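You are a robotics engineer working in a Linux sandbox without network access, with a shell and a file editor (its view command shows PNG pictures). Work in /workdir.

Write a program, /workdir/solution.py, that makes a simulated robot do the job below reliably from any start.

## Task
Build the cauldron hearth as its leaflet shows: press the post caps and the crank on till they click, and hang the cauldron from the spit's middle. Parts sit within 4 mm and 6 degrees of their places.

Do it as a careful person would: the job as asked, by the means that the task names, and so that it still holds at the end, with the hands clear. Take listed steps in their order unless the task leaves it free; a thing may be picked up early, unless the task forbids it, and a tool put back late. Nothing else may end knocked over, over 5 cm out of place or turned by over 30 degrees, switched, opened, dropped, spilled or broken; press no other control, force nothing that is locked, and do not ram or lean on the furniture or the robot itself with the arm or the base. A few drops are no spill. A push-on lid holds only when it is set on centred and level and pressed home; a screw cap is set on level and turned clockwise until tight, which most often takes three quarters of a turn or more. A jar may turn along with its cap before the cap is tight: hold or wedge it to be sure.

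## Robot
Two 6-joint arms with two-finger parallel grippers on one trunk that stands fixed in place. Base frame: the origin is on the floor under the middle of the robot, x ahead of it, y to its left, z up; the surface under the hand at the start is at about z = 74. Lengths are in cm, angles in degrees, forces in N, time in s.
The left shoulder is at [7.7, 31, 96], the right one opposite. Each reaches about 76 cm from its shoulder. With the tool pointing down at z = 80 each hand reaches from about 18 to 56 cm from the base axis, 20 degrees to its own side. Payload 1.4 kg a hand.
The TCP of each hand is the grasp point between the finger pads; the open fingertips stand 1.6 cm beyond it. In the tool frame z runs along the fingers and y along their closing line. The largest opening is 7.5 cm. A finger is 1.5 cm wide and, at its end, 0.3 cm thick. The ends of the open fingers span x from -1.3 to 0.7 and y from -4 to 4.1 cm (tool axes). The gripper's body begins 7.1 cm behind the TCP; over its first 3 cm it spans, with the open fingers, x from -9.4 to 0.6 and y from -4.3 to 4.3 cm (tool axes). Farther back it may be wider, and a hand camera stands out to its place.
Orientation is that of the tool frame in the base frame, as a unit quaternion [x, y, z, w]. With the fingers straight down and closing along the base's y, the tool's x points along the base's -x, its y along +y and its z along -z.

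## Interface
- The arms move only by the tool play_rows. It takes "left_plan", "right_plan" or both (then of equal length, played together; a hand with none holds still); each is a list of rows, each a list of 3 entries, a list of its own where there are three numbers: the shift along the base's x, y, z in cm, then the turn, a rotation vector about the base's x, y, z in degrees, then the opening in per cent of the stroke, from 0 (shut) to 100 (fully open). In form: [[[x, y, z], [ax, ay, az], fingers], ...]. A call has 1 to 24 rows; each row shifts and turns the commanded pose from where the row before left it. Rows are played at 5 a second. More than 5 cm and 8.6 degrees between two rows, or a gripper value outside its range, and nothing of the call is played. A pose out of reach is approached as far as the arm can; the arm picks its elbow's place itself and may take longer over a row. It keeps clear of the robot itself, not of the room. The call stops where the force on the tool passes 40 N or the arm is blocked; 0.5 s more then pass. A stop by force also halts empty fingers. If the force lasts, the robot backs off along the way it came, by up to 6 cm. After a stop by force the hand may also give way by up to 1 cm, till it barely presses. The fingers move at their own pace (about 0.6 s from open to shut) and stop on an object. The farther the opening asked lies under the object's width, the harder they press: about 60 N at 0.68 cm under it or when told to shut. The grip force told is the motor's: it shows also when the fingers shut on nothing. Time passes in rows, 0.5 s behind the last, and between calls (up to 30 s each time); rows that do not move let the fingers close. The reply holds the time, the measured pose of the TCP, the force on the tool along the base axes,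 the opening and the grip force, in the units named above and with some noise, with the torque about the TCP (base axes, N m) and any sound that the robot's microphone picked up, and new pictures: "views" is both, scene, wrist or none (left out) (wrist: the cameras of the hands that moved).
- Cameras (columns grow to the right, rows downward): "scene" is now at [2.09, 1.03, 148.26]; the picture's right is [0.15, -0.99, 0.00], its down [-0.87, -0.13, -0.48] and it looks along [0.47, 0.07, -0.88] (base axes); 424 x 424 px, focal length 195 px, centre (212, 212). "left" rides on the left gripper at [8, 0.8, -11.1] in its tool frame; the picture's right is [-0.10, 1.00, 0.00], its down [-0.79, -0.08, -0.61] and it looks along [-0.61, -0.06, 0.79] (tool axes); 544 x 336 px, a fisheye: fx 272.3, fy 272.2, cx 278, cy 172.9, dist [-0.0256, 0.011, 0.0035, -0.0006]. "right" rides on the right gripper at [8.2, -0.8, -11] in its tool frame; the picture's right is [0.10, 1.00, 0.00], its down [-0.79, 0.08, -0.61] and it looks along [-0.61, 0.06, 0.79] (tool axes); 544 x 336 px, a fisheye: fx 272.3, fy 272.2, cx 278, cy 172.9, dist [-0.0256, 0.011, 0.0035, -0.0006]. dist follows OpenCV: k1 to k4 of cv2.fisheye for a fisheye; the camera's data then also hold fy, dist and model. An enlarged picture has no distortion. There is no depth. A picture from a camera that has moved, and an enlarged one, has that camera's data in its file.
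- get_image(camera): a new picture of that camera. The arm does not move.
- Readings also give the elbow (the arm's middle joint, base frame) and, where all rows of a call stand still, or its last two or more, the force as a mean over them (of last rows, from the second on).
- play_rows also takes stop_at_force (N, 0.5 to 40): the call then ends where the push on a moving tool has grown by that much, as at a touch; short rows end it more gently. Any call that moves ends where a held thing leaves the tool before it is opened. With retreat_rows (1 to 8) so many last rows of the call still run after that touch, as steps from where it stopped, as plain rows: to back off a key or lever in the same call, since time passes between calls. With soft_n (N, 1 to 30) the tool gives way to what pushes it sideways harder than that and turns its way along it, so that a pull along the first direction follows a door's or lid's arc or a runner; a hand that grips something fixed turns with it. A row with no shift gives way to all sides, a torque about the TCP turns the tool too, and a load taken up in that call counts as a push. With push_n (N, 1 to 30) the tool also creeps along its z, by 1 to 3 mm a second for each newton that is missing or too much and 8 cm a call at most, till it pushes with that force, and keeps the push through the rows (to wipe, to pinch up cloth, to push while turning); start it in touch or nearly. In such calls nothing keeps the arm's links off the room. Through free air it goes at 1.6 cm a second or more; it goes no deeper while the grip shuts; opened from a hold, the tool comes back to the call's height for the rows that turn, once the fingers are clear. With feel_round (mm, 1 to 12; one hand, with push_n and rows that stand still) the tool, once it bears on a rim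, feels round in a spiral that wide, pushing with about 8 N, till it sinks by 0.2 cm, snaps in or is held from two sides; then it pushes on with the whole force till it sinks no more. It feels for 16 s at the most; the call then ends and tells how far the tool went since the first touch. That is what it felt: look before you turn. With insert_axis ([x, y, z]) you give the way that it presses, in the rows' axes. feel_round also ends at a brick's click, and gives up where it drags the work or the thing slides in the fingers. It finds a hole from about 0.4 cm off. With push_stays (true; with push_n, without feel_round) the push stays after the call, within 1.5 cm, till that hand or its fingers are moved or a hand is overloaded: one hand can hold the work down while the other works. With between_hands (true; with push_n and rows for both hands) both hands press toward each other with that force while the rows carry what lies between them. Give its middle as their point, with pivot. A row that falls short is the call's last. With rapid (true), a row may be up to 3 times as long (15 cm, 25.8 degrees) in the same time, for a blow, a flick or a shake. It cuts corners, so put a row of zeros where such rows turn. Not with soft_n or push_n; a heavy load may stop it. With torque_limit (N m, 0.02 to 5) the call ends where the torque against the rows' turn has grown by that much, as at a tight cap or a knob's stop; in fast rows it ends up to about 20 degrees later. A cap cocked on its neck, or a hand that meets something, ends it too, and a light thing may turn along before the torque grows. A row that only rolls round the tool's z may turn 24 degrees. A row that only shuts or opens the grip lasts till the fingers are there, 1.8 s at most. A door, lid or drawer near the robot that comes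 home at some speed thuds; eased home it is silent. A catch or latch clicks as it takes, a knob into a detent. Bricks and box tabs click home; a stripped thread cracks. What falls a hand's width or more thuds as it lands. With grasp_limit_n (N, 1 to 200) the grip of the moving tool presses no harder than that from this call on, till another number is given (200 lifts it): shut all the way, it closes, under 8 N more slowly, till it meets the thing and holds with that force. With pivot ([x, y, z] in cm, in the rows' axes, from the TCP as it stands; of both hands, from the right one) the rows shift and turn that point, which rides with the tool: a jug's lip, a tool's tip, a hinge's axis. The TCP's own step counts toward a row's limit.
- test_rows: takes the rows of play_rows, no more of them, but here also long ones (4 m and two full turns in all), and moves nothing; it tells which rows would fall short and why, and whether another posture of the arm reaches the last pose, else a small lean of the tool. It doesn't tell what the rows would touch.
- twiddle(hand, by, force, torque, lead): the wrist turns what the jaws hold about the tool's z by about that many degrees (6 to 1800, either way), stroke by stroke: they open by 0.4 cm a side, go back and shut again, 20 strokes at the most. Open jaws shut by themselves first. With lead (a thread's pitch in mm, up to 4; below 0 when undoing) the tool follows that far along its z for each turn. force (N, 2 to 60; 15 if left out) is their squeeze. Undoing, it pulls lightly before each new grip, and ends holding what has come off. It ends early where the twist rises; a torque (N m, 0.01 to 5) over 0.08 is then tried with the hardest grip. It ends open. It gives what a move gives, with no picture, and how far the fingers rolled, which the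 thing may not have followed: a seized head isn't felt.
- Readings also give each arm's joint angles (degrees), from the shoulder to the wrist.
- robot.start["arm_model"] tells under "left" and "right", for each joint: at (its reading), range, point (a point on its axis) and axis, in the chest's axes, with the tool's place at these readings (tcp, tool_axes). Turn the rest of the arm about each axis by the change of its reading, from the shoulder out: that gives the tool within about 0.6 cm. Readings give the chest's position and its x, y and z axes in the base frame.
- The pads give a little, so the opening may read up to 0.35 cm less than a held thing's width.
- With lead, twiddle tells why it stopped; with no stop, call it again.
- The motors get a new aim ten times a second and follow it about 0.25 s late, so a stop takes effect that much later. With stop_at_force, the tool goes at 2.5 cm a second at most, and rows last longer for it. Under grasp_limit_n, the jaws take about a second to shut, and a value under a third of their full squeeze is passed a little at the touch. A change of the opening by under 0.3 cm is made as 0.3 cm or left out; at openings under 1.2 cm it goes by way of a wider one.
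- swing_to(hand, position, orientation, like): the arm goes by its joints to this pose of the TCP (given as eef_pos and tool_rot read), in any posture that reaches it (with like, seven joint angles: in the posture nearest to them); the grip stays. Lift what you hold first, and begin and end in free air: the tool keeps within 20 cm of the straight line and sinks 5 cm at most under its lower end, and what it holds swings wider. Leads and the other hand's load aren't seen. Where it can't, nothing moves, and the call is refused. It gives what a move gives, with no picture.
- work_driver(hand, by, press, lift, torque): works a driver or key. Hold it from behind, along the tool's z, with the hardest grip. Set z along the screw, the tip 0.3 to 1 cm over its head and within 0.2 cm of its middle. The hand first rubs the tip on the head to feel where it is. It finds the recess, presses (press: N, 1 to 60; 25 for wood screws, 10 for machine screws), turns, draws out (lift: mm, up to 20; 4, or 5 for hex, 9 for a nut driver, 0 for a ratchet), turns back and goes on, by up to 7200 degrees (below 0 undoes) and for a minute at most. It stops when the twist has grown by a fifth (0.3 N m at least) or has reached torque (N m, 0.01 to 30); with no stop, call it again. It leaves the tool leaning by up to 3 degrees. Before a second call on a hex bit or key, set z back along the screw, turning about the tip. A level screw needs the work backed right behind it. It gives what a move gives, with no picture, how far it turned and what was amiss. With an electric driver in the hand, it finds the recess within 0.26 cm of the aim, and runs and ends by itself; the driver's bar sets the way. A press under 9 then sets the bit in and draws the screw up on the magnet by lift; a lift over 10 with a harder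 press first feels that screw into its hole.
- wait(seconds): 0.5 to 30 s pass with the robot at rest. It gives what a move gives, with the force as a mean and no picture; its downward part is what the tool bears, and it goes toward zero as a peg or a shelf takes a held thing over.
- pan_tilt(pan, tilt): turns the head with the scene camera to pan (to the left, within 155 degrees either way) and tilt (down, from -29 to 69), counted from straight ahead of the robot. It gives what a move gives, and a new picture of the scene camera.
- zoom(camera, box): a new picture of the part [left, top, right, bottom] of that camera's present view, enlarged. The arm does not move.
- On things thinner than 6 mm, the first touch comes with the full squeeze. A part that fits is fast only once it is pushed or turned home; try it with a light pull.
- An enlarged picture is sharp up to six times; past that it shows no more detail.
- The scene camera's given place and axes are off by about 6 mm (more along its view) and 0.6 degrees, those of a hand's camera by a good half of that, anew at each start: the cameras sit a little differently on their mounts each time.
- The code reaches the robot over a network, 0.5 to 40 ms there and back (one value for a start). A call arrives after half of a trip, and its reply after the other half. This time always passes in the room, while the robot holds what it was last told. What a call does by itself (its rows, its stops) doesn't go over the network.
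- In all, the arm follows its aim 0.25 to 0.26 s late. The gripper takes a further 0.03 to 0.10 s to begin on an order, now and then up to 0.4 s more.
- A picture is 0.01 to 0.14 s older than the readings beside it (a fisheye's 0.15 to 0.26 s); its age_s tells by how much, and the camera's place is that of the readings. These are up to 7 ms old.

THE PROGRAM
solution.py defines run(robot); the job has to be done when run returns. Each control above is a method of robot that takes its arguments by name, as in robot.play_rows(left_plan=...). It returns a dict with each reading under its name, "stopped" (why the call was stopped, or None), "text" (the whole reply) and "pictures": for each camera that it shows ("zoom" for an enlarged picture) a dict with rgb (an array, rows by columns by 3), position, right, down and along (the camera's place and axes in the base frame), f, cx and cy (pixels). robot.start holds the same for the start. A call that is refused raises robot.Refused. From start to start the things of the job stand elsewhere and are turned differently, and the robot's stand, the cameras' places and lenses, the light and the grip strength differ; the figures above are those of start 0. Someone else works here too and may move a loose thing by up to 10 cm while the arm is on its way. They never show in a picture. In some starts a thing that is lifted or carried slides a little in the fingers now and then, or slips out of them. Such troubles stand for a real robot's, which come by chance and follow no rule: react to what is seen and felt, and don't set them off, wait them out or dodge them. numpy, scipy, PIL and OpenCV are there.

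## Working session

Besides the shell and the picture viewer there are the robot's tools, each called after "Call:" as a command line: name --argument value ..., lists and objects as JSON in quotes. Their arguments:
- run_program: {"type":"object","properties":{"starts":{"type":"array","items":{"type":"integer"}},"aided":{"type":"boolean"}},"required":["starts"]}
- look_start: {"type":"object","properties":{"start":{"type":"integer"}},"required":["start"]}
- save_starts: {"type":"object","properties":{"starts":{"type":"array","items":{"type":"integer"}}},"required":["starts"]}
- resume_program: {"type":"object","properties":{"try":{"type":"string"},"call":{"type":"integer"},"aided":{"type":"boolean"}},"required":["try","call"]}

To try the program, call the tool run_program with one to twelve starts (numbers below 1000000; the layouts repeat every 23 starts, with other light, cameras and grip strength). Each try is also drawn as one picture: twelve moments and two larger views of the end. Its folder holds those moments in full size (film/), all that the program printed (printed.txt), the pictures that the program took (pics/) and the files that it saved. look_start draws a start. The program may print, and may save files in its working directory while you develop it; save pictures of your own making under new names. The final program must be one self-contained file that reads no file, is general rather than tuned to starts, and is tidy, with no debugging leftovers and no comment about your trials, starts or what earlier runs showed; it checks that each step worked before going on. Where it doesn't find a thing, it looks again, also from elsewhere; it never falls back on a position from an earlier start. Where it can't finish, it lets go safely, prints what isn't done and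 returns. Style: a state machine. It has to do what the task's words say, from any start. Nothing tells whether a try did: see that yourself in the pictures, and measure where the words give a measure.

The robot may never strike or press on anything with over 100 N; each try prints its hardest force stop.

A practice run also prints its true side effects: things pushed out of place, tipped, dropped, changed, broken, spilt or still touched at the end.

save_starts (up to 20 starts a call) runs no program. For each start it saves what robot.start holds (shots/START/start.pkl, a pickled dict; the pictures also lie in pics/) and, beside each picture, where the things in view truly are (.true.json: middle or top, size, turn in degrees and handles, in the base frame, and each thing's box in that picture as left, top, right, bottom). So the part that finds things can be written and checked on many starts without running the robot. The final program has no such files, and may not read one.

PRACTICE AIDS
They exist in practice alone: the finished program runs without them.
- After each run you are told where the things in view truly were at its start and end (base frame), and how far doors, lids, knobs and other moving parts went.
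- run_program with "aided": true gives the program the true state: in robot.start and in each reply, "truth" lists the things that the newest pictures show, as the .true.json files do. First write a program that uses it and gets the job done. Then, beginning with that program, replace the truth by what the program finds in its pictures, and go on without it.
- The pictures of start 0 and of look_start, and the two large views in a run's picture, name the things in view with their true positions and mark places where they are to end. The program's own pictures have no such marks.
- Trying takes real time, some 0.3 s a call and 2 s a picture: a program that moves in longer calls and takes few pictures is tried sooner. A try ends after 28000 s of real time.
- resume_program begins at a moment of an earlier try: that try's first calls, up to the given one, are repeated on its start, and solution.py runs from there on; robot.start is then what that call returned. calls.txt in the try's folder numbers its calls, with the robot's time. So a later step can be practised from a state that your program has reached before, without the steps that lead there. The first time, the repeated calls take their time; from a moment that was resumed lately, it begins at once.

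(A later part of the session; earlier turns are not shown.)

```bash
cd /workdir; sed -n 420,560p runs/032_start70/full.txt | cut -c1-120
```

```text
606 - push 5s
607 at [0.17 0.16 -0.07] [0.2 -0.6 -0.] F [-0. -0.6 2.2] w 3.23
609 - release 2s
610 see pumpkin [0.92 0.88] h 0.13 p 0.14 0.2 e [0.15 0.08 -0.06] tilt 1.7/0 ray 0.9%
610 miss [-0.12 0.22 1.69]
610 placed pumpkin miss [-0.12 0.22 1.69] true off [-0. 0. -0.1] 811s
615 inspect post True [0.53 0.87] [41.2 13.9 75.8] e [-0.15 0.15 -0.11] tilt 90.1/90 ray 0.2%
615 - choose 8s
615 plan post right w 1.20 pad [-0.2 0. 3.7] z [0.7 0.3 -0.6] off 4.50
620 see post [0.63 0.63] h 0.16 p 0.19 0.6 e [-0.08 0.04 0.12] tilt 89.5/90 ray -0.3%
622 see post [0.8 0.62] h 0.14 p 0.04 0.3 e [-0.04 0.03 0.07] tilt 89.8/90 ray -0.1%
627 - pick 25s
628 see post [0.65 0.77] h 0.06 p 0.05 0.3 e [0.02 0.07 0.02] tilt 90.6/90 ray 0.2%
628 - carry 3s
630 see post [0. 0.78] h 0.00 p 0.02 0.1 e [0.21 -0.04 0.11] tilt 65.8/114 ray 0.4%
633 see post [0.91 0.83] h 0.25 p 0.07 0.3 e [0.12 -0.02 0.16] tilt 65.7/114 ray 0.4%
635 see post [0.93 0.93] h 0.06 p 0.02 0.3 e [0.1 -0.02 0.04] tilt 65.7/114 ray 0.2%
644 - hand_over 17s
645 see post [0.91 0.81] h 0.05 p 0.05 0.4 e [-0.01 -0.02 0.14] tilt 65.7/114 ray -0.3%
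646 - carry 4s
648 see post [0.86 0.87] h 0.12 p 0.10 0.8 e [0.04 -0.05 0.09] tilt 1.0/180 ray 0.3%
649 at [0.19 0.44 2.82] [11.3 -8.1 0.1] F [1.5 -0.2 0.1] w 1.92
651 see post [0.88 0.92] h 0.07 p 0.03 0.2 e [-0. -0.12 0.16] tilt 13.8/167 ray 0.7%
652 at [0.32 0.32 2.43] [11. -8.6 -0.1] F [-0.2 0.1 0.4] w 1.92
654 see post [0.87 0.9] h 0.03 p 0.01 0.0 e [0. -0.1 0.12] tilt 14.1/166 ray 0.6%
655 at [0.26 0.34 2.04] [11.1 -8.7 -0.1] F [-0.3 0.1 0.3] w 1.92
656 at [0.33 0.38 1.7] [11.4 -8.4 0.3] F [-0.9 0.3 3.1] w 1.92
657 at [-0.16 -0.09 1.54] [11.6 -8.1 0.1] F [3. 1.9 1.6] w 1.92
658 at [0.06 0.35 0.11] [1.4 -0. 0.3] F [1.1 -0.1 2.1] w 1.92
658 - insert 15s
659 at [-0.01 0.11 0.1] [0.3 0.1 0.2] F [1. 0.7 1.5] w 1.92
661 see post [0.87 0.94] h 0.10 p 0.01 0.2 e [-0.03 -0.01 0.16] tilt 0.4/180 ray 0.1%
662 at [0.02 0.14 0.09] [0.5 0. 0.4] F [-0.5 0.6 4.8] w 1.92
662 - push 5s
663 at [0.07 0.1 0.21] [0.5 -0.1 0.5] F [0.9 0. 0.7] w 1.92
665 - release 3s
666 see post [0.86 0.86] h 0.14 p 0.12 0.3 e [0.01 0.06 0.19] tilt 0.4/180 ray -0.4%
666 miss [0.19 0.12 0.68]
666 placed post miss [0.19 0.12 0.68] true off [0. -0. 0.] 892s
666 - choose 0s
666 plan post left w 1.20 pad [-0.3 0. 6.2] z [0. -0.8 -0.6] off 4.50
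669 see post [0.58 0.94] h 0.24 p 0.13 1.7 e [-0.08 0.16 0. ] tilt 0.2/0 ray -0.8%
671 see post [0.61 0.95] h 0.04 p 0.02 0.0 e [-0.06 0.16 0. ] tilt 0.2/0 ray -1.0%
681 - pick 15s
682 see post [0.61 0.94] h 0.05 p 0.17 1.0 e [-0.05 0.05 0.15] tilt 0.3/0 ray -0.2%
684 - carry 20s
686 see post [0.92 0.91] h 0.15 p 0.15 1.3 e [0.1 -0.03 0.01] tilt 1.9/2 ray 0.7%
687 at [0.23 -0.44 2.59] [-11. -8.1 -0.] F [1.3 -1.4 -0.6] w 1.12
689 see post [0.91 0.93] h 0.07 p 0.07 0.6 e [0.06 -0.01 0.1] tilt 13.2/14 ray 0.5%
690 at [0.32 -0.53 2.62] [-11.6 -8.5 0.] F [0.9 -0.5 0.4] w 1.12
691 at [0.3 -0.33 2.44] [-11.2 -8.4 -0.] F [0.1 0.1 0.2] w 1.12
693 see post [0.89 0.94] h 0.08 p 0.03 0.2 e [0.04 -0.01 0.16] tilt 14.0/15 ray 0.5%
694 at [0.27 -0.38 1.95] [-11.1 -8.4 -0.2] F [0.2 -0.3 0.3] w 1.12
695 at [0.3 -0.26 1.64] [-11.1 -8.6 0.2] F [-0.3 0.3 2.9] w 1.12
696 at [-0.13 0.2 1.34] [-10.8 -8.1 -0.2] F [2.2 -2.9 1.2] w 1.12
697 at [-0.16 0.05 0.06] [0.3 0.3 -0.1] F [0.8 -1. 1.8] w 1.12
697 - insert 16s
698 at [-0.09 0.07 0.09] [0.4 0.1 0.] F [-2. 2. 1.6] w 1.12
700 see post [0.9 0.96] h 0.06 p 0.05 0.5 e [0.02 -0.01 0.11] tilt 0.5/1 ray 0.2%
701 at [-0.16 0.03 0.01] [0.6 -0.1 -0.4] F [-1.3 0.3 5.] w 1.12
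701 - push 5s
702 at [-0.18 -0.05 0.14] [0.7 -0.3 -0.5] F [-0.1 -1.2 1.6] w 1.12
704 - release 3s
705 see post [0.9 0.98] h 0.18 p 0.15 0.4 e [-0.14 0.04 0.14] tilt 0.2/0 ray -0.8%
705 miss [0.14 0.19 0.74]
705 placed post miss [0.14 0.19 0.74] true off [-0. -0. 0.] 952s
705 - choose 0s
705 plan spit right w 0.80 pad [0. 0. -2.2] z [0.2 -0.3 -1.] off 3.00
710 see spit [0.75 0.55] h 0.13 p 0.05 0.5 e [0.12 0.03 -0. ] tilt 89.7/90 ray 0.4%
712 see spit [0.93 0.56] h 0.12 p 0.06 0.2 e [0.14 -0.03 0.01] tilt 89.7/90 ray 0.5%
718 - pick 21s
719 see spit [0.88 0.87] h 0.04 p 0.14 2.3 e [0.07 -0.05 -0.01] tilt 92.2/90 ray 0.4%
720 - carry 6s
722 see spit [0.91 0.87 0.94 0.97] h 0.05 p 0.06 1.1 e [0.06 0. -0.2] tilt 91.0/92 ray 0.9%
723 at [-0.09 -0.04 2.89] [0.1 0. 0.2] F [0.1 0.2 -0.1] w 0.66
725 see spit [0.92 0.88 0.9 0.97] h 0.19 p 0.02 0.2 e [0.17 -0.02 -0.17] tilt 89.7/93 ray 0.8%
726 at [0.04 0. 2.03] [-0. -0. 0.1] F [0.7 0.5 0.] w 0.66
728 see spit [0.9 0.93 0.87 0.95] h 0.04 p 0.22 2.2 e [0.07 0.07 -0.01] tilt 88.1/92 ray 0.5%
729 at [0.01 -0.01 1.89] [0. 0. 0.3] F [-0.6 -0.9 -0.6] w 0.66
730 at [0.62 0.56 1.63] [1.5 0. -0.] F [0.3 0.2 2.] w 0.66
731 at [0.62 0.57 1.58] [1.5 0. -0.] F [0.4 0.2 2.1] w 0.66
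732 at [0.68 0.58 1.55] [1.6 0. -0.5] F [0.1 0.1 2.2] w 0.66
733 at [0.47 0.48 1.38] [1.3 0. -0.6] F [-0.9 -0.6 1.5] w 0.66
734 at [0.58 0.68 1.31] [1.7 0. -0.4] F [0.4 0.4 1.9] w 0.66
735 at [0.68 0.47 1.39] [1.3 0. -0.7] F [-0.3 -0.5 1.8] w 0.66
736 at [0.46 0.69 1.29] [1.8 0. -0.3] F [-0.7 -0.8 1.7] w 0.66
737 at [0.49 0.82 1.37] [1.9 0. -0.3] F [-0.2 -0.3 -0.6] w 0.66
738 at [0.4 0.77 1.93] [1.6 0. -0.3] F [0.1 -0.1 -0.8] w 0.66
740 see spit [0.92 0.89 0.93 0.58] h 0.15 p 0.06 2.0 e [-0.01 0.05 -0.07] tilt 86.7/94 ray 0.5%
741 at [-0.01 0.03 2.79] [0.1 0. -0.1] F [0.1 -0.3 -0.8] w 0.66
743 see spit [0.9 0.88 0.88 0.95] h 0.05 p 0.02 0.5 e [0.05 0.13 -0.01] tilt 89.5/91 ray 0.7%
744 at [0.12 0.05 2.54] [0.4 0. 0.1] F [-0.2 0. 0.1] w 0.66
745 at [0.02 0.06 1.97] [-0.2 -0. -0.1] F [-0.4 -0.5 -0.3] w 0.66
746 at [0. 0.02 1.98] [-0.1 -0. -0.1] F [0.8 0.3 -1.] w 0.66
748 see spit [0.9 0.89 0.87 0.95] h 0.04 p 0.01 0.4 e [0.06 0.07 -0.07] tilt 90.3/90 ray 0.7%
749 at [0.07 0.04 1.94] [-0.1 -0. 0.1] F [0.8 0.8 -0.3] w 0.66
750 at [0.07 0.04 1.89] [0. 0. -0.1] F [0.7 1.1 0.3] w 0.66
751 at [0.07 0.03 1.9] [0. 0. -0.1] F [0.8 0.3 -0.] w 0.66
752 at [0.03 0.02 1.89] [0. 0. 0.] F [1.2 0.8 0.3] w 0.66
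753 at [0.6 0.51 1.58] [1.8 0. 0.1] F [0.2 0.5 2.2] w 0.66
754 at [0.63 0.56 1.53] [1.9 0. -0.1] F [-0.2 -0.1 2.2] w 0.66
755 at [0.69 0.5 1.52] [1.9 0. -0.1] F [-0.4 -0.3 2.4] w 0.66
756 at [0.45 0.5 1.4] [2.1 0. 0.] F [-0.3 -0.2 2.1] w 0.68
757 at [0.55 0.65 1.41] [2.3 0. 0.2] F [0.8 0.8 2.6] w 0.68
758 at [0.49 0.32 1.44] [1.5 0. -0.3] F [-0.5 -0.6 1.7] w 0.68
759 at [0.49 0.66 1.37] [2.3 0. 0.1] F [0.3 0.3 2.5] w 0.68
760 at [0.54 0.65 1.43] [2.9 0. 0.1] F [0.4 0.8 0.1] w 0.68
761 at [0.31 0.43 2.01] [2.7 0. 0.] F [0.5 0.5 -0.7] w 0.68
763 see spit [0.9 0.9 0.88 0.62] h 0.15 p 0.02 1.0 e [-0. 0.09 0.01] tilt 86.3/94 ray 0.4%
764 at [-0.08 0.03 2.71] [0.2 0. 0.2] F [-1.1 -1.3 -0.6] w 0.68
766 see spit [0.89 0.92 0.89 0.97] h 0.21 p 0.02 0.4 e [0.06 0.03 -0.07] tilt 89.6/90 ray 0.5%
767 at [0.02 0.09 2.2] [0.3 0. 0.2] F [-0.4 -0.4 -0.2] w 0.68
769 see spit [0.9 0.89 0.86 0.95] h 0.02 p 0.01 0.5 e [0.04 0.12 -0.08] tilt 89.6/90 ray 0.9%
770 at [0.07 0.1 1.92] [0. 0. -0.2] F [-0.9 -0.4 0.4] w 0.68
771 at [0.77 0.71 1.66] [1.7 0. -0.2] F [0.2 -0.1 2.2] w 0.68
772 at [0.78 0.73 1.61] [1.9 0. -0.1] F [-1.2 -0.8 2.] w 0.68
773 at [0.84 0.68 1.61] [1.7 0. -0.4] F [-0.4 -0.4 2.5] w 0.68
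774 at [0.79 0.8 1.57] [2. 0. -0.5] F [0.3 0.2 3.3] w 0.68
775 at [0.88 0.79 1.61] [1.9 0. -0.4] F [0.2 -0. 2.9] w 0.68
776 at [0.57 0.75 1.61] [1.6 0. -0.2] F [0.5 0.1 2.2] w 0.68
777 at [0.71 0.86 1.59] [1.9 0. -0.1] F [1. 0.4 2.8] w 0.68
778 at [0.76 0.94 1.65] [2.2 0. -0.3] F [0.1 -0.3 -0.5] w 0.68
779 at [0.7 0.93 2.23] [1.7 0. -0.3] F [0.4 -0.2 -0.6] w 0.68
781 see spit [0.89 0.88 0.95 0.2] h 0.03 p 0.03 0.7 e [0.07 0.15 -0.11] tilt 87.7/92 ray 1.2%
782 at [0.07 0.17 2.76] [0.4 0. 0.3] F [1.2 1.2 -0.1] w 0.68
784 see spit [0.89 0.89 0.9 0.26] h 0.06 p 0.01 0.1 e [0.07 0.13 -0.09] tilt 89.4/90 ray 1.1%
785 at [-0.1 -0.08 2.08] [-0.3 -0. -0.1] F [-0.1 -0.3 -0.7] w 0.68
786 at [-0.14 -0.2 2.04] [-0.1 -0. -0.] F [-0.5 -0.4 -0.8] w 0.68
787 at [-0.09 -0.16 2.07] [-0.2 -0. -0.1] F [-0.5 -0.5 -0.9] w 0.68
788 at [-0.07 -0.13 2.09] [-0.2 -0. -0.1] F [-0.3 -0.2 -0.6] w 0.68
790 see spit [0.9 0.91 0.86 0.55] h 0.11 p 0.01 0.4 e [0.07 0.12 -0.15] tilt 90.1/89 ray 1.3%
791 at [0.02 -0.02 1.97] [0.1 -0. -0.] F [-0.1 0.2 -0.] w 0.68
792 at [0.07 -0.02 1.93] [0.3 -0. -0.1] F [0.5 0.4 0.4] w 0.68
793 at [0.19 0.03 1.85] [0.7 -0. 0.1] F [-0.5 0.2 0.1] w 0.68
794 at [0.05 -0.02 1.91] [0.2 -0. -0.2] F [-1. -1. -0.6] w 0.68
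795 at [0.07 -0.09 1.92] [0.2 -0. -0.1] F [-0.1 -0.2 0.3] w 0.68
796 at [0.4 0.37 1.69] [1.4 -0. 0.] F [-0.4 -0.4 1.8] w 0.68
797 at [0.48 0.38 1.67] [1.5 -0. 0.] F [0.2 0.1 2.4] w 0.68
798 at [0.42 0.25 1.61] [1.3 -0. -0.4] F [-0.8 -0.7 2.] w 0.68
799 at [0.38 0.57 1.6] [1.7 -0. 0.2] F [-0.3 -0.3 2.2] w 0.68
800 at [0.56 0.21 1.65] [1.1 -0. -0.5] F [-0.5 -0.8 1.8] w 0.68
```

```bash
cd /workdir; ls runs/032_start70/dbg | sed -n '/0705/,/0800/p' | tr '\n' ' '; cat lab/s.py; python3 lab/s.py runs/032_start70 4 705 728 740 763 781
```

```text
0705_0.jpg 0710_0.jpg 0712_0.jpg 0719_0.jpg 0722_0.jpg 0722_1.jpg 0725_0.jpg 0725_1.jpg 0728_0.jpg 0728_1.jpg 0740_0.jpg 0740_1.jpg 0743_0.jpg 0743_1.jpg 0748_0.jpg 0748_1.jpg 0763_0.jpg 0763_1.jpg 0766_0.jpg 0766_1.jpg 0769_0.jpg 0769_1.jpg 0781_0.jpg 0781_1.jpg 0784_0.jpg 0784_1.jpg 0790_0.jpg 0790_1.jpg 0806_0.jpg 0806_1.jpg 0809_0.jpg 0809_1.jpg 0813_0.jpg 0813_1.jpg 0829_0.jpg 0829_1.jpg 0832_0.jpg 0832_1.jpg 0836_0.jpg 0836_1.jpg 0852_0.jpg 0852_1.jpg 0856_0.jpg 0859_0.jpg 0859_1.jpg 0862_0.jpg 0862_1.jpg 0866_0.jpg 0866_1.jpg 0882_0.jpg 0882_1.jpg 0885_0.jpg 0885_1.jpg 0891_0.jpg 0891_1.jpg 0907_0.jpg 0907_1.jpg 0910_0.jpg 0910_1.jpg 0914_0.jpg 0914_1.jpg 0929_0.jpg 0929_1.jpg 0932_0.jpg 0932_1.jpg 0939_0.jpg 0939_1.jpg 0951_0.jpg 0951_1.jpg 0954_0.jpg 0954_1.jpg 0961_0.jpg 0961_1.jpg 0977_0.jpg 0977_1.jpg 0980_0.jpg 0980_1.jpg 0984_0.jpg 0984_1.jpg 0999_0.jpg 0999_1.jpg 1003_0.jpg 1005_0.jpg 1016_0.jpg 1016_1.jpg 1020_0.jpg 1022_0.jpg 1028_0.jpg 1031_0.jpg 1031_1.jpg 1034_0.jpg 1034_1.jpg 1039_0.jpg 1039_1.jpg 1055_0.jpg 1055_1.jpg 1058_0.jpg 1058_1.jpg 1065_0.jpg 1065_1.jpg 1079_0.jpg 1079_1.jpg 1082_0.jpg 1082_1.jpg 1086_0.jpg 1086_1.jpg 1101_0.jpg 1101_1.jpg 1104_0.jpg 1104_1.jpg 1108_0.jpg 1108_1.jpg 1121_0.jpg 1121_1.jpg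 1124_0.jpg 1124_1.jpg 1129_0.jpg 1129_1.jpg 1145_0.jpg 1145_1.jpg 1148_0.jpg 1148_1.jpg 1153_0.jpg 1153_1.jpg 1166_0.jpg 1166_1.jpg 1170_0.jpg 1173_0.jpg 1173_1.jpg 1176_0.jpg 1176_1.jpg 1179_0.jpg 1179_1.jpg 1195_0.jpg 1195_1.jpg 1198_0.jpg 1198_1.jpg 1203_0.jpg 1203_1.jpg 1215_0.jpg 1215_1.jpg 1218_0.jpg 1218_1.jpg 1222_0.jpg 1222_1.jpg 1238_0.jpg 1238_1.jpg 1241_0.jpg 1241_1.jpg 1247_0.jpg 1247_1.jpg 1263_0.jpg 1263_1.jpg 1266_0.jpg 1266_1.jpg 1271_0.jpg 1271_1.jpg 1286_0.jpg 1286_1.jpg 1289_0.jpg 1289_1.jpg 1292_0.jpg 1292_1.jpg 1305_0.jpg 1305_1.jpg 1309_0.jpg 1311_0.jpg 1320_0.jpg 1320_1.jpg 1323_0.jpg 1325_0.jpg 1331_0.jpg 1334_0.jpg 1334_1.jpg 1337_0.jpg 1337_1.jpg 1341_0.jpg 1341_1.jpg 1353_0.jpg 1353_1.jpg 1356_0.jpg 1356_1.jpg 1359_0.jpg 1359_1.jpg 1371_0.jpg 1371_1.jpg 1374_0.jpg 1374_1.jpg 1378_0.jpg 1378_1.jpg 1394_0.jpg 1394_1.jpg 1397_0.jpg 1397_1.jpg 1404_0.jpg 1404_1.jpg 1420_0.jpg 1420_1.jpg 1423_0.jpg 1423_1.jpg 1427_0.jpg 1427_1.jpg 1443_0.jpg 1443_1.jpg 1446_0.jpg 1446_1.jpg 1453_0.jpg 1453_1.jpg 1465_0.jpg 1465_1.jpg 1468_0.jpg 1471_0.jpg 1471_1.jpg 1474_0.jpg 1474_1.jpg 1477_0.jpg 1477_1.jpg 1493_0.jpg 1493_1.jpg 1496_0.jpg 1496_1.jpg 1501_0.jpg 1501_1.jpg 1517_0.jpg 1517_1.jpg 1520_0.jpg 1520_1.jpg 1523_0.jpg 1523_1.jpg 1539_0.jpg 1539_1.jpg 1542_0.jpg 1542_1.jpg 1545_0.jpg 1545_1.jpg 1557_0.jpg 1557_1.jpg 1560_0.jpg 1560_1.jpg 1567_0.jpg 1567_1.jpg 1579_0.jpg 1579_1.jpg 1582_0.jpg 1582_1.jpg 1586_0.jpg 1586_1.jpg 1602_0.jpg 1602_1.jpg 1606_0.jpg 1608_0.jpg 1617_0.jpg 1617_1.jpg 1620_0.jpg 1622_0.jpg 1628_0.jpg 1631_0.jpg 1631_1.jpg 1634_0.jpg 1634_1.jpg 1638_0.jpg 1638_1.jpg 1653_0.jpg 1653_1.jpg 1656_0.jpg 1656_1.jpg 1661_0.jpg 1661_1.jpg 1677_0.jpg 1677_1.jpg 1680_0.jpg 1680_1.jpg 1684_0.jpg 1684_1.jpg 1698_0.jpg 1698_1.jpg 1703_0.jpg 1705_0.jpg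 1708_0.jpg 1713_0.jpg 1713_1.jpg 1718_0.jpg 1720_0.jpg 1729_0.jpg import sys
exec(open('/workdir/lab/v.py').read())
r=sys.argv[1];fs=[]
for n in sys.argv[3:]: fs+=sorted(glob.glob(f'{r}/dbg/{int(n):04d}_*.jpg'))
sheet([np.array(Image.open(f)) for f in fs],'/tmp/o.png',int(sys.argv[2]))
```

```bash
cd /workdir; cat src/30_kit.py
```

```text
# ---------------------------------------------------------------- the kit

# Heights below the slab's top, and the lower edge of the forks above it.
BOARD_Z, TABLE_Z, HOLE_DEPTH, RECESS_DEPTH = -2.2, -3.1, 1.6, 0.6
POST_LENGTH, FORK_DEPTH, CAP_DEPTH = 16.2, 2.0, 0.92
SPIT_HEIGHT, HOOK_HEIGHT = 13.0, 9.32
RECESS, TOADSTOOL_HOLE, PUMPKIN_HOLE = (2.8, 0.0), (-4.8, -3.0), (-4.4, -9.0)
SOCKETS, WOODPILE = ((2.8, 7.5), (2.8, -7.5)), (-4.4, 6.55)
BOARD_EDGES, TABLE_FRONT = ((-18, 12), (-33, 33)), -23.3
BOW = [(-0.78 * np.cos(a), 0, 9.12 + 0.78 * np.sin(a)) for a in np.radians(np.arange(0, 161, 20))]
ALONG_Y = turn(EX, -90)
# How far along the pads a part may be held, and the drawback of each.
PADS = ((0.4, 0.0), (0.9, 0.4), (1.25, 2.0))


def slab_shape():
    marks = mark(circle(1.88, 0, 12, RECESS))
    for hole in (TOADSTOOL_HOLE, PUMPKIN_HOLE):
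        marks += mark(circle(0.54, 0, 12, hole))
    for socket in SOCKETS:
        marks += mark(rectangle(2.06, 1.26, 0, socket))
    holes = [(RECESS, 2.1), (TOADSTOOL_HOLE, 0.8), (PUMPKIN_HOLE, 0.8)] + [(s, 1.4) for s in SOCKETS]
    joints = [((x, y, 0), (x, y + 1, 0)) for x in (4.44, 2.22, 0, -2.22, -6.58) for y in np.arange(-11.5, 11)]
    rows = (7.5, 6.6, 4.4, 2.2, 0, -2.2, -4.4, -6.6, -7.5)
    for i, (far, near) in enumerate(zip(rows, rows[1:])):
        joints += [((far - 0.2, y, 0), (near + 0.2, y, 0)) for y in np.arange(-9 - 1.5 * (i % 2), 11, 3)]
    for joint in joints:
        if all(np.hypot(p[0] - x, p[1] - y) > r for p in joint for (x, y), r in holes):
            marks += mark(joint, kind=JOINT, closed=False)
    pins = [rod((x, y, 0), (x, y, 2.4), 0.2, "black", 8) for x in (-2.78, -6.02) for y in (8.25, 4.85)]
    return Shape([box((-7.5, 7.5), (-12, 12), (BOARD_Z, 0), "slab")] + pins, marks)


def holder_shapes():
    """The stands and cradles on the board, and the brackets round the slab."""
    blocks = [(7.8, 30, 3.2, 2.4, 1.5), (7.8, 24.2, 2.4, 3.2, 1.5), (7, -18.4, 4.7, 1.9, 1.0),
              (7, -23.9, 6.2, 1.9, 1.0), (-13.3, -17.5, 2.1, 2.1, 1.2), (-12.8, -24, 2.1, 2.1, 1.2),
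              (0.4, -30, 1.0, 2.0, 1.7), (-6.6, -30, 1.0, 2.0, 1.7)]
    blocks += [(7 * i, 11.5 * j, 2.4, 2.4, 1.0) for i in (1, -1) for j in (1, -1)]
    return [Shape([prism(rectangle(a, b, 0, (x, y)), (BOARD_Z, BOARD_Z + h), "holder")]) for x, y, a, b, h in blocks]


def bevelled(x, y, z, bevel, colour, centre=(0, 0)):
    """A block whose upper edges are chamfered."""
    layers = [(x, y, z[0]), (x, y, z[1] - bevel), (x - 2 * bevel, y - 2 * bevel, z[1])]
    return Solid(np.vstack([rectangle(*layer, centre) for layer in layers]), colour)


def flame_shape():
    return Shape([lathe([(1.7, 0), (1.785, 0.085), (1.785, 1.83), (1.635, 1.98)], "white", n=32),
                  lathe([(0.28, 1.98), (0.47, 2.53), (0.28, 3.3), (0, 3.8)], "orange", n=12)])


def ring_shape():
    profile = [(0.68, 0), (1, 0.41), (1, 1.03), (0.54, 1.34)]
    stone = np.vstack([circle(r, z, 12) for r, z in profile]) * (0.5, 0.625, 1.026) + (2.43, 0, 0)
    return Shape([Solid(stone @ R.T, "grey") for R in spins(30)] + band(1.92, 2.56, (0, 0.64), "grey", 24))


def log_shape():
    return Shape([lathe([(0.6, -2.7), (0.7, -2.6), (0.7, 2.6), (0.6, 2.7)], "bark")])


def toadstool_shape():
    return Shape([lathe([(0.5, 0), (0.5, 3.54)], "white"),
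                  lathe([(1.36, 3.54), (1.36, 3.89), (1.08, 4.52), (0.5, 4.91), (0, 5.0)], "red")])


def pumpkin_shape():
    profile = [(0, 1.7), (1.1, 1.7), (1.48, 2.0), (1.73, 2.52), (1.72, 3.3), (1.37, 3.88), (0.93, 3.98), (0, 3.98)]
    swell = np.array([[0.92], [0.96], [1], [0.96], [0.92]])
    lobe = np.vstack([circle(r, 0, 32)[:5] * swell + z * EZ for r, z in profile])
    return Shape([lathe([(0.5, 0), (0.5, 1.7)], "holder"), lathe([(0.21, 3.98), (0.21, 4.72)], "black", n=8)]
                 + [Solid(lobe @ R.T, "orange") for R in spins(45)])


def post_shape():
    fork = (POST_LENGTH - FORK_DEPTH, POST_LENGTH)
    prongs = [bevelled(0.55, 1.2, fork, 0.13, "wood", (x, 0)) for x in (0.725, -0.725)]
    return Shape([box((-1, 1), (-0.6, 0.6), (0, fork[0]), "wood")] + prongs)


def cap_shape():
    return Shape([bevelled(2.8, 2.0, (0, 1.34), 0.19, "brass"), ball(0.44, 0.44, (0, 0, 1.8), "brass")])


def spit_shape():
    """z runs from the middle toward the knob."""
    collars = [(6.4, 0.61, 0.37, 0.27), (-6.4, 0.61, 0.37, 0.27), (0.7, 0.68, 0.32, 0.12),
               (-0.7, 0.68, 0.32, 0.12), (-8.57, 0.62, 0.26, 0.12)]
    solids = [lathe([(0.28, -11.6), (0.4, -11.45), (0.4, 8.8)], "steel", n=16),
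              lathe([(0.4, 8.8), (0.8, 9.12), (0.8, 10.31), (0.5, 10.62)], "steel")]
    return Shape(solids + [lathe([(0.4, z - foot), (r, z - top), (r, z + top), (0.4, z + foot)], "steel", n=16)
                           for z, r, foot, top in collars])


def gear_shape(tip, teeth, colour):
    """The hub and the toothed rim; the spokes are left out."""
    faces, root, window = (-0.39, 0.39), tip - 0.25, tip - 0.73
    tooth = [(root - 0.03, -0.18), (root - 0.03, 0.18), (tip, -0.075), (tip, 0.075)]
    solids = [lathe([(0.75, z) for z in faces], colour, n=20)] + band(window, root, faces, colour, teeth)
    solids += [prism(tooth, faces, colour, pose(turn(EZ, 360 * (i + 0.5) / teeth))) for i in range(teeth)]
    return Shape(solids, [m for z in faces for m in mark(circle(0.44, z, 16), np.sign(z) * EZ)])


def crank_shape():
    """z leaves the socket's mouth, x runs along the arm."""
    handle = [(0.63, -4.03), (0.8, -3.86), (0.8, -1.71), (0.63, -1.61)]
    return Shape([lathe([(0.8, -1.61), (0.8, 0)], "black"), box((0, 2.92), (-0.46, 0.46), (-1.61, -1.11), "black"),
                  lathe(handle, "red", shift(2.82, 0, 0))], mark(circle(0.43, 0, 16)))


def cauldron_shape():
    """The bail spans y, the hook opens toward x."""
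    half = [(0, 2.61, 4.27), (0, 2.28, 5.53), (0, 1.36, 6.5)]
    bail = half + [(0, 0, 6.89)] + [(x, -y, z) for x, y, z in half[::-1]]
    hook = [(0, 0, 6.89), (-0.78, 0, 7.92)] + BOW[::2] + [(0.89, 0, 8.77)]
    wires = [rod(a, b, 0.18, "black", 8) for line in (bail, hook) for a, b in zip(line, line[1:])]
    return Shape([lathe([(1.79, 0), (2.66, 1.1), (2.81, 2.11), (2.65, 3.03), (2.17, 3.94)], "black"),
                  lathe([(2.17, 3.94), (2.48, 4.25), (2.48, 4.45)], "black"),
                  lathe([(2.0, 4.4), (2.0, 4.46)], "brew")] + wires)


def spins(step, axis=EZ):
    return [turn(axis, a) for a in np.arange(0, 360, step)]


class Kind:
    """One sort of part.

    keys are the colours to look for; twins are the turns that leave it looking the same; rests are the
    directions that point up when it lies still; pinches are (point, closing line, width, drawback);
    phases are the turns about z that only its finer features tell apart."""

    def __init__(self, name, shape, keys, twins, rests, pinches, phases=()):
        self.name, self.shape, self.keys, self.phases = name, shape, keys.split(), phases
        self.twins = np.array(twins)
        self.round = len(twins) > 2
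        self.rests = unit(rests)
        self.ups = np.concatenate([self.rests @ R.T for R in self.twins])
        self.stands = self.rests[0, 2] > 0.9 and self.twins[:, 2, 2].min() > 0
        self.skin = Skin(shape)
        self.height = np.ptp(shape.points @ self.rests.T, axis=0).max()
        self.pinches = pinches

    @cached_property
    def grips(self):
        return self.grips_at(self.pinches)

    def grips_at(self, pinches):
        rolls = pose(np.array(spins(10, EY)))
        grips = [(pose(turn_onto(EY, line), point) @ roll @ shift(0, 0, -pad), width, drawback + shallow)
                 for point, line, width, drawback in pinches for pad, shallow in PADS for roll in rolls]
        return Grips(self, *map(np.array, zip(*grips))).workable()

    def spun(self, T):
        """Pose T, and for a round part the turns of it that its finer features may call for."""
        return [T @ pose(turn(EZ, a)) for a in (0, *self.phases)[:None if self.round else 1]]

    def way_up(self, R):
        """Which of the rests each of these turns is nearest to."""
        return (R[:, 2] @ self.ups.T).argmax(1) % len(self.rests)

    def nearest(self, T, like):
        """The twin of pose T that is turned most like another pose."""
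        R = T[:3, :3] @ self.twins
        R = R[(R * like[:3, :3]).sum((1, 2)).argmax()]
        return pose(turn_onto(like[:3, 2], R[:, 2]) @ like[:3, :3] if self.round else R, T[:3, 3])

    def apart(self, A, B):
        """How far (cm) two poses differ, once twins are allowed for."""
        marks = self.shape.centre + self.shape.radius / 2 * np.vstack([np.eye(3), -np.eye(3)])
        return float(np.linalg.norm(carry(self.nearest(B, A), marks) - carry(A, marks), axis=1).max())


def make_kinds():
    whirl, half_turns, alone = spins(15), spins(180), [np.eye(3)]
    both_ways = whirl + [turn(EX, 180) @ R for R in whirl]
    sides = [EX, -EX, EY, -EY]

    def across(z, width, drawback=0.0, lines=(EY,), x=0.0):
        return [((x, 0, z), line, width, drawback) for line in lines]

    def gear(name, radius, teeth, colour):
        return Kind(name, gear_shape(radius + 0.08, teeth, colour), colour, both_ways, [EZ, EY],
                    across(0, 2 * radius) + across(0.4, 2 * radius, 0.5), np.arange(1, 4) * 90 / teeth)

    all_round = [R @ EY for R in spins(30)]
    kinds = [
        Kind("flame", flame_shape(), "white", whirl, [EZ, EX, (1, 0, -0.97)],
             across(1.2, 3.55) + across(1.5, 3.55, 0.5) + across(2.95, 0.9, 4)),
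        Kind("ring", ring_shape(), "grey", whirl, [EZ, -EZ],
             across(0.7, 5.75) + across(0.95, 5.75, 0.5) + across(0.75, 1.0, 4, [EX], 2.43), (8, 15, 22)),
        Kind("log", log_shape(), "bark", both_ways, [EX], across(0, 5.4, 0, [EZ]) + across(0, 1.4)),
        Kind("toadstool", toadstool_shape(), "red", whirl, [EZ, (1, 0, 0.24)],
             across(3.72, 2.72) + across(2.6, 1.0, 1.5)),
        Kind("pumpkin", pumpkin_shape(), "orange", whirl, [EZ, (1, 0, 0.5), EX, (1, 0, -0.6), (1, 0, -1.35)],
             across(2.95, 3.35) + across(0.7, 1.0, 2), (11, 22, 34)),
        Kind("post", post_shape(), "wood", half_turns, sides,
             [p for z in np.arange(4, 14.1, 2) for p in across(z, 1.2, z / 3 - 1) + across(z, 2.0, z / 3 - 1, [EX])]),
        Kind("spit", spit_shape(), "steel", whirl, [(1, 0, -0.01)],
             [p for z in (-3.6, -2.2, 2.2, 3.6) for p in across(z, 0.8, abs(z - 1.5) / 4)]),
        Kind("cap", cap_shape(), "brass", half_turns,
             [EZ] + sides + [(0, 1, -0.68), (0, -1, -0.68), (1, 0, -1.05), (-1, 0, -1.05)],
             across(0.7, 2.8, 0, [EX]) + across(0.7, 2.0) + across(1.0, 2.0, 0.5) + across(1.0, 2.8, 0.5, [EX])
             + across(1.85, 0.86, 6, all_round[:6])),
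        gear("big gear", 2.5, 28, "brass"),
        gear("little gear", 1.72, 20, "copper"),
        Kind("crank", crank_shape(), "red", alone, [EY, -EY, (0.7, 0, 1), (0.4, 0, -1)],
             across(-0.55, 1.6, 0, all_round) + across(-2.8, 1.6, 1, all_round, 2.82)),
        Kind("cauldron", cauldron_shape(), "brew black", alone,
             [EZ, (1, 0, -0.3), (-1, 0, -0.3), (0, 1, -0.36), (0, -1, -0.36)],
             across(2.1, 5.62, 0, all_round) + across(4.35, 4.96, 1, all_round)
             + [(p, line, 0.36, 0) for p in BOW[1:4] for line in (EY, -EY)], range(20, 360, 20))]
    return {kind.name: kind for kind in kinds}
```

View /tmp/o.png

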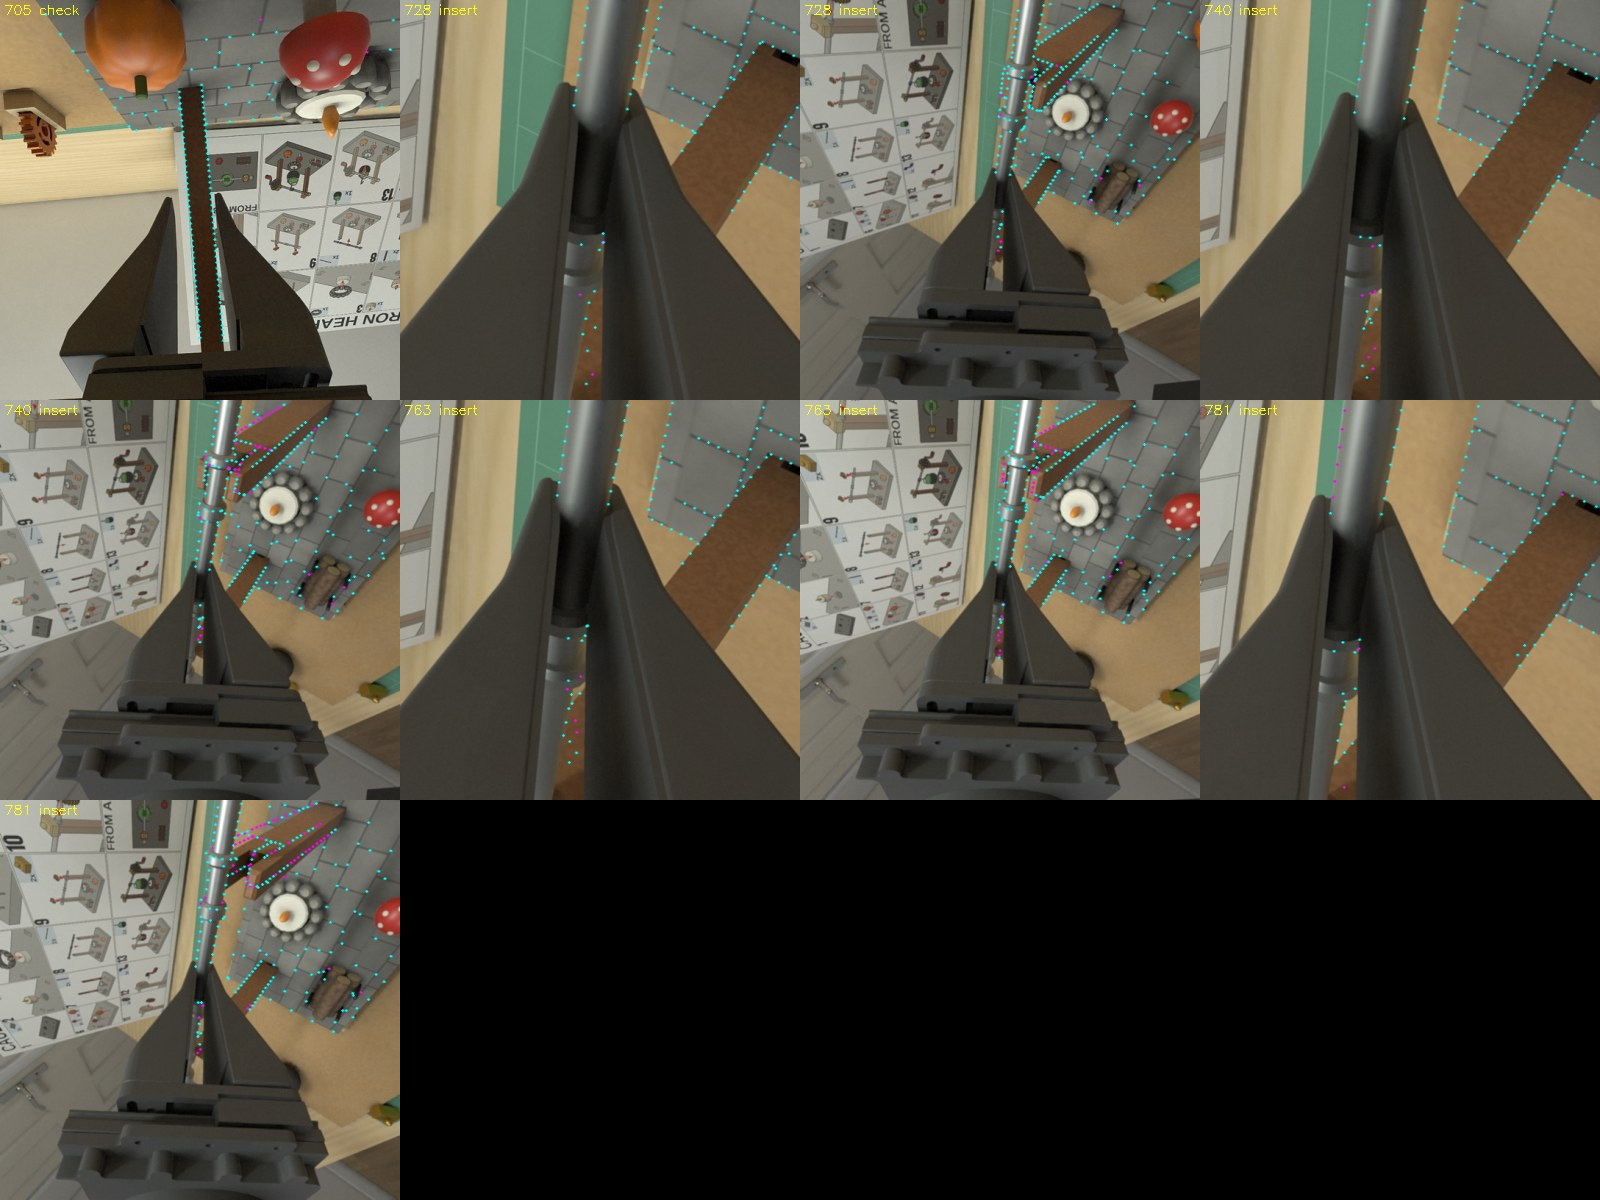

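```bash
cd /workdir; cat src/35_world.py | sed -n 95,249p; python3 lab/s.py runs/032_start70 4 615 628 635 648
```

```text
        tones = np.reshape(tones, (-1, 3))
        if usual is not None:
            tones = tones[np.abs(tones - usual)[:, 1:].max(1) < 0.15]
        if len(tones) < 25:
            return usual
        return np.float32([np.percentile(tones[:, 0], 65), *np.median(tones[:, 1:], axis=0)])

    def colours(self, view, part=None):
        if view.balance is None:
            view.balance = self.balance(view, self.tones.get(view.source))
            self.tones.setdefault(view.source, view.balance)
        return Colours(view, self.things(part)[1:], self.slab)

    def find_slab(self, view):
        """Lay the slab on the dark grey oblong that its edges and joints fit best."""
        steps = np.arange(-80, 81) / 2
        grid = np.stack(np.meshgrid(steps, steps, [0.0], indexing="ij"), -1)[:, :, 0]
        guesses, given = [], view.camera.T
        for yaw in range(-30, 31, 6):
            points = carry(pose(turn(EZ, yaw), (45, 0, SLAB_TOP)), grid)
            warmth = view.sample(view.project(points)).sum(2)
            contrast = cv2.blur(warmth, (61, 43)) - cv2.blur(warmth, (49, 31))
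            contrast[np.hypot(grid[..., 0], grid[..., 1]) > 25] = -9
            best = np.unravel_index(contrast.argmax(), contrast.shape)
            guesses.append((-contrast[best], yaw, points[best]))
        for _, yaw, point in sorted(guesses, key=lambda g: g[0])[:5]:
            self.slab.T, view.camera.T = pose(turn(EZ, yaw), point), given
            free = [Free(self.slab, spread((2, 2, 0.001), (0.001, 0.001, 5))), Free(view.camera, spread(0.6, 0.2))]
            for reach in (27, 9):
                edges = [Edges(view, self.slab, [])]
                take_shift(edges, best_shift(edges, reach), free[0])
            if fit([(view, self.slab)], free, [], (10, 8, 6, 4, 3, 2), 700)[0].support() > 0.6:
                return True
        return False

    def find_leaflet(self, view):
        """Stand the leaflet where pale paper meets the table along its foot and its lower sides."""
        half = LEAFLET_SIZE[0] / 2
        border = [(0, y, 0, 0, -1) for y in np.linspace(1 - half, half - 1, 14)]
        border = np.array(border + [(0, k * half, z, k, 0) for k in (1, -1) for z in np.arange(1, 8)])
        outward = np.c_[np.zeros(len(border)), border[:, 3:]]
        places = np.stack(np.meshgrid(np.arange(13, 30, 0.5), np.arange(-16, 16, 0.5), [TABLE_Z]), -1).reshape(-1, 3)
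        strange = np.minimum(np.linalg.norm((view.tone - view.balance - np.float32(PALETTE["slab"][0]))[..., 1:], axis=2), 0.3)
        best = (-np.inf, None)
        for yaw in range(-24, 25, 2):
            R = turn(EZ, yaw) @ turn(EY, LEAFLET_LEAN)
            outside, inside = [view.sample(view.project(carry(self.slab.T, places[:, None] + (border[:, :3] + k * outward) @ R.T)),
                                           strange).sum(1) for k in (0.5, -0.5)]
            i = (outside - inside).argmax()
            best = max(best, (outside[i] - inside[i], pose(R, places[i])), key=lambda b: b[0])
        self.leaflet.local = best[1]

    def drop(self, kind, R, p):
        """The same poses, lowered or raised till they rest on the ground, and how odd each would be."""
        points = kind.skin.points[::2] @ R.transpose(0, 2, 1) + p[:, None]
        level = self.level(points)
        slant = np.arccos(np.minimum((R[:, 2] @ kind.ups.T).max(1), 1))
        oddness = np.minimum(slant / 0.3, 1) * np.where(np.ptp(level, axis=1) > 0, 0.02, 0.12)
        oddness += 0.06 * (R[:, 2] @ kind.rests[0] < 0.8) * kind.stands
        return p + np.outer((level - points[..., 2]).max(1), EZ), oddness

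    def search(self, part, maps, spot, reach=0.8):
        """The few poses of a part about a spot that best agree with the colours in some views."""
        kind, rng = part.kind, self.rng
        centre = kind.shape.centre

        def rate(R, middle, lift, blur):
            p, oddness = self.drop(kind, R, middle - R @ centre)
            p = p + np.outer(lift, EZ)
            worth = sum(m.score(kind.skin, R, p, blur)[0] for m in maps) / len(maps) / kind.skin.area
            return worth - oddness - 0.15 * lift, p

        R = [turn(EZ, rng.uniform(0, 360)) @ turn_onto(kind.rests[i % len(kind.rests) * (i % 3 > 0)], EZ)
             for i in range(500)]
        R = np.concatenate([R, Rotation.random(400, rng).as_matrix()])
        middle, lift = spot + rng.normal(0, reach / 2, (len(R), 3)), np.zeros(len(R))
        worth, p = rate(R, middle, lift, 0.4)
        for keep, size, blur in ((48, 1.0, 0.3), (32, 0.7, 0.3), (24, 0.5, 0.15), (16, 0.3, 0.1), (12, 0.2, 0.0),
                                 (12, 0.1, 0.0), (12, 0.05, 0.0)):
            best = np.repeat(varied(worth, kind.way_up(R), keep), 30)
            noise = rng.normal(0, size, (len(best), 7)) * (np.arange(len(best)) % 30 > 0)[:, None]
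            noise[:, 3:5] *= rng.random((len(best), 1)) < 0.5
            R = Rotation.from_rotvec(noise[:, 3:6] * 0.6 / max(1, kind.shape.radius / 4)).as_matrix() @ R[best]
            middle = middle[best] + noise[:, :3] * 0.7
            lift = np.maximum(lift[best] + 0.6 * noise[:, 6] * (len(maps) > 1), 0)
            worth, p = rate(R, middle, lift, blur)
            best = worth.reshape(-1, 30).argmax(1) + 30 * np.arange(keep)
            R, middle, lift, worth, p = R[best], middle[best], lift[best], worth[best], p[best]
        poses = []
        for i in np.argsort(-worth):
            T = pose(R[i], p[i])
            if worth[i] > 0.1 and worth[i] > worth.max() - 0.15 and all(kind.apart(T, U) > 0.3 for U in poses):
                poses.append(T)
        return poses[:6]

    def leanings(self, kind, T, maps):
        """Poses about T, tilted this way and that, which agree with the colours in some views."""
        R = Rotation.from_rotvec(self.rng.normal(0, 0.25, (600, 3))).as_matrix() @ T[:3, :3]
        middles = carry(T, kind.shape.centre) + self.rng.normal(0, 0.25, (len(R), 3))
        p = self.drop(kind, R, middles - R @ kind.shape.centre)[0]
        return pose(R, p)[np.argsort(-sum(m.score(kind.skin, R, p)[0] for m in maps))[:50]]

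    def overturnings(self, part, T, views):
        """The few ways to point a round part's axis, about its bulk at T, that bring its edges near those in some views."""
        skin = part.kind.skin
        bulk = skin.points[skin.colours == part.kind.keys[0]].mean(0)
        R = np.array([turn_onto(EZ, axis) for axis in directions(500)])
        poses, worth = pose(R, carry(T, bulk) - R @ bulk), []
        for part.T in poses:
            edges = [Edges(view, part, [], 70) for view in views]
            for e in filter(len, edges):
                e.measure(12)
            worth.append(support(edges, 0.1))
        return poses[np.argsort(worth)[-8:]]

    def locate(self, part, maps, spot, guesses=(), reach=0.8):
        """Set a part to its likeliest pose about a spot; returns its colour agreement and edge support."""
        views, others = [m.view for m in maps], self.things(part)
        hands = [Free(view.camera.parent, view.doubt) for view in views[1:]]

        def settle(T):
            part.T = T
            free = Free(part, spread((0.3, 0.3, 0.1 * len(maps)), 6))
            edges = fit([(v, part) for v in views], [free] + hands, others, (12, 8, 5, 3)[-2 - len(maps):], 200)
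            R, p = part.T[None, :3, :3], part.T[None, :3, 3]
            area, whole = np.sum([m.score(part.kind.skin, R, p) for m in maps], axis=0).ravel()
            backing = support(edges) * min(1, 1.5 * sum(map(len, edges)) / (sum(e.own for e in edges) + 1))
            worth = area / len(maps) / part.kind.skin.area + 0.5 * len(maps) * backing - self.drop(part.kind, R, p)[1][0]
            result = worth, area / whole, backing, part.T, free.covariance + spread(0.2, 2)
            for hand in hands:
                hand.reset()
            return result

        fits = [(-9, 0.0, 0.0, part.T, part.doubt)] + [settle(T) for T in [*guesses, *self.search(part, maps, spot, reach)]]
        _, _, backing, T, _ = max(fits, key=lambda f: f[0])
        if hands and backing > 0.2:
            fits += [settle(T @ pose(turn(EZ, a))) for a in part.kind.phases]
            if part.kind.round and backing < 0.7:
                fits += [settle(U) for U in self.overturnings(part, T, views)]
            for leaning in self.leanings(part.kind, T, maps):
                _, _, backing, best, _ = max(fits, key=lambda f: f[0])
                if backing < 0.62:
                    fits += [settle(leaning), settle(nudge(best, self.rng.normal(0, 0.08, 6)))]
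        _, agreement, backing, part.T, part.doubt = max(fits, key=lambda f: f[0])
        rivals = [p for p in self.parts if p.found and p is not part and (p.kind is part.kind or not p.seat)]
        vacant = all(np.linalg.norm(p.middle - part.middle) > 1.2 for p in rivals)
        return agreement, backing * (vacant and self.on_table(part.middle))

    def spots(self, part, colours):
        """Places in a view where a part may lie, the likeliest first."""
        kind = part.kind
        spots = [s for key in kind.keys for s in colours.spots(key, SLAB_TOP + KEY_HEIGHTS.get(key, -1.1), kind.skin.area)]
        return [point for _, point in sorted(spots, key=lambda s: -s[0]) if self.on_table(point)]
```

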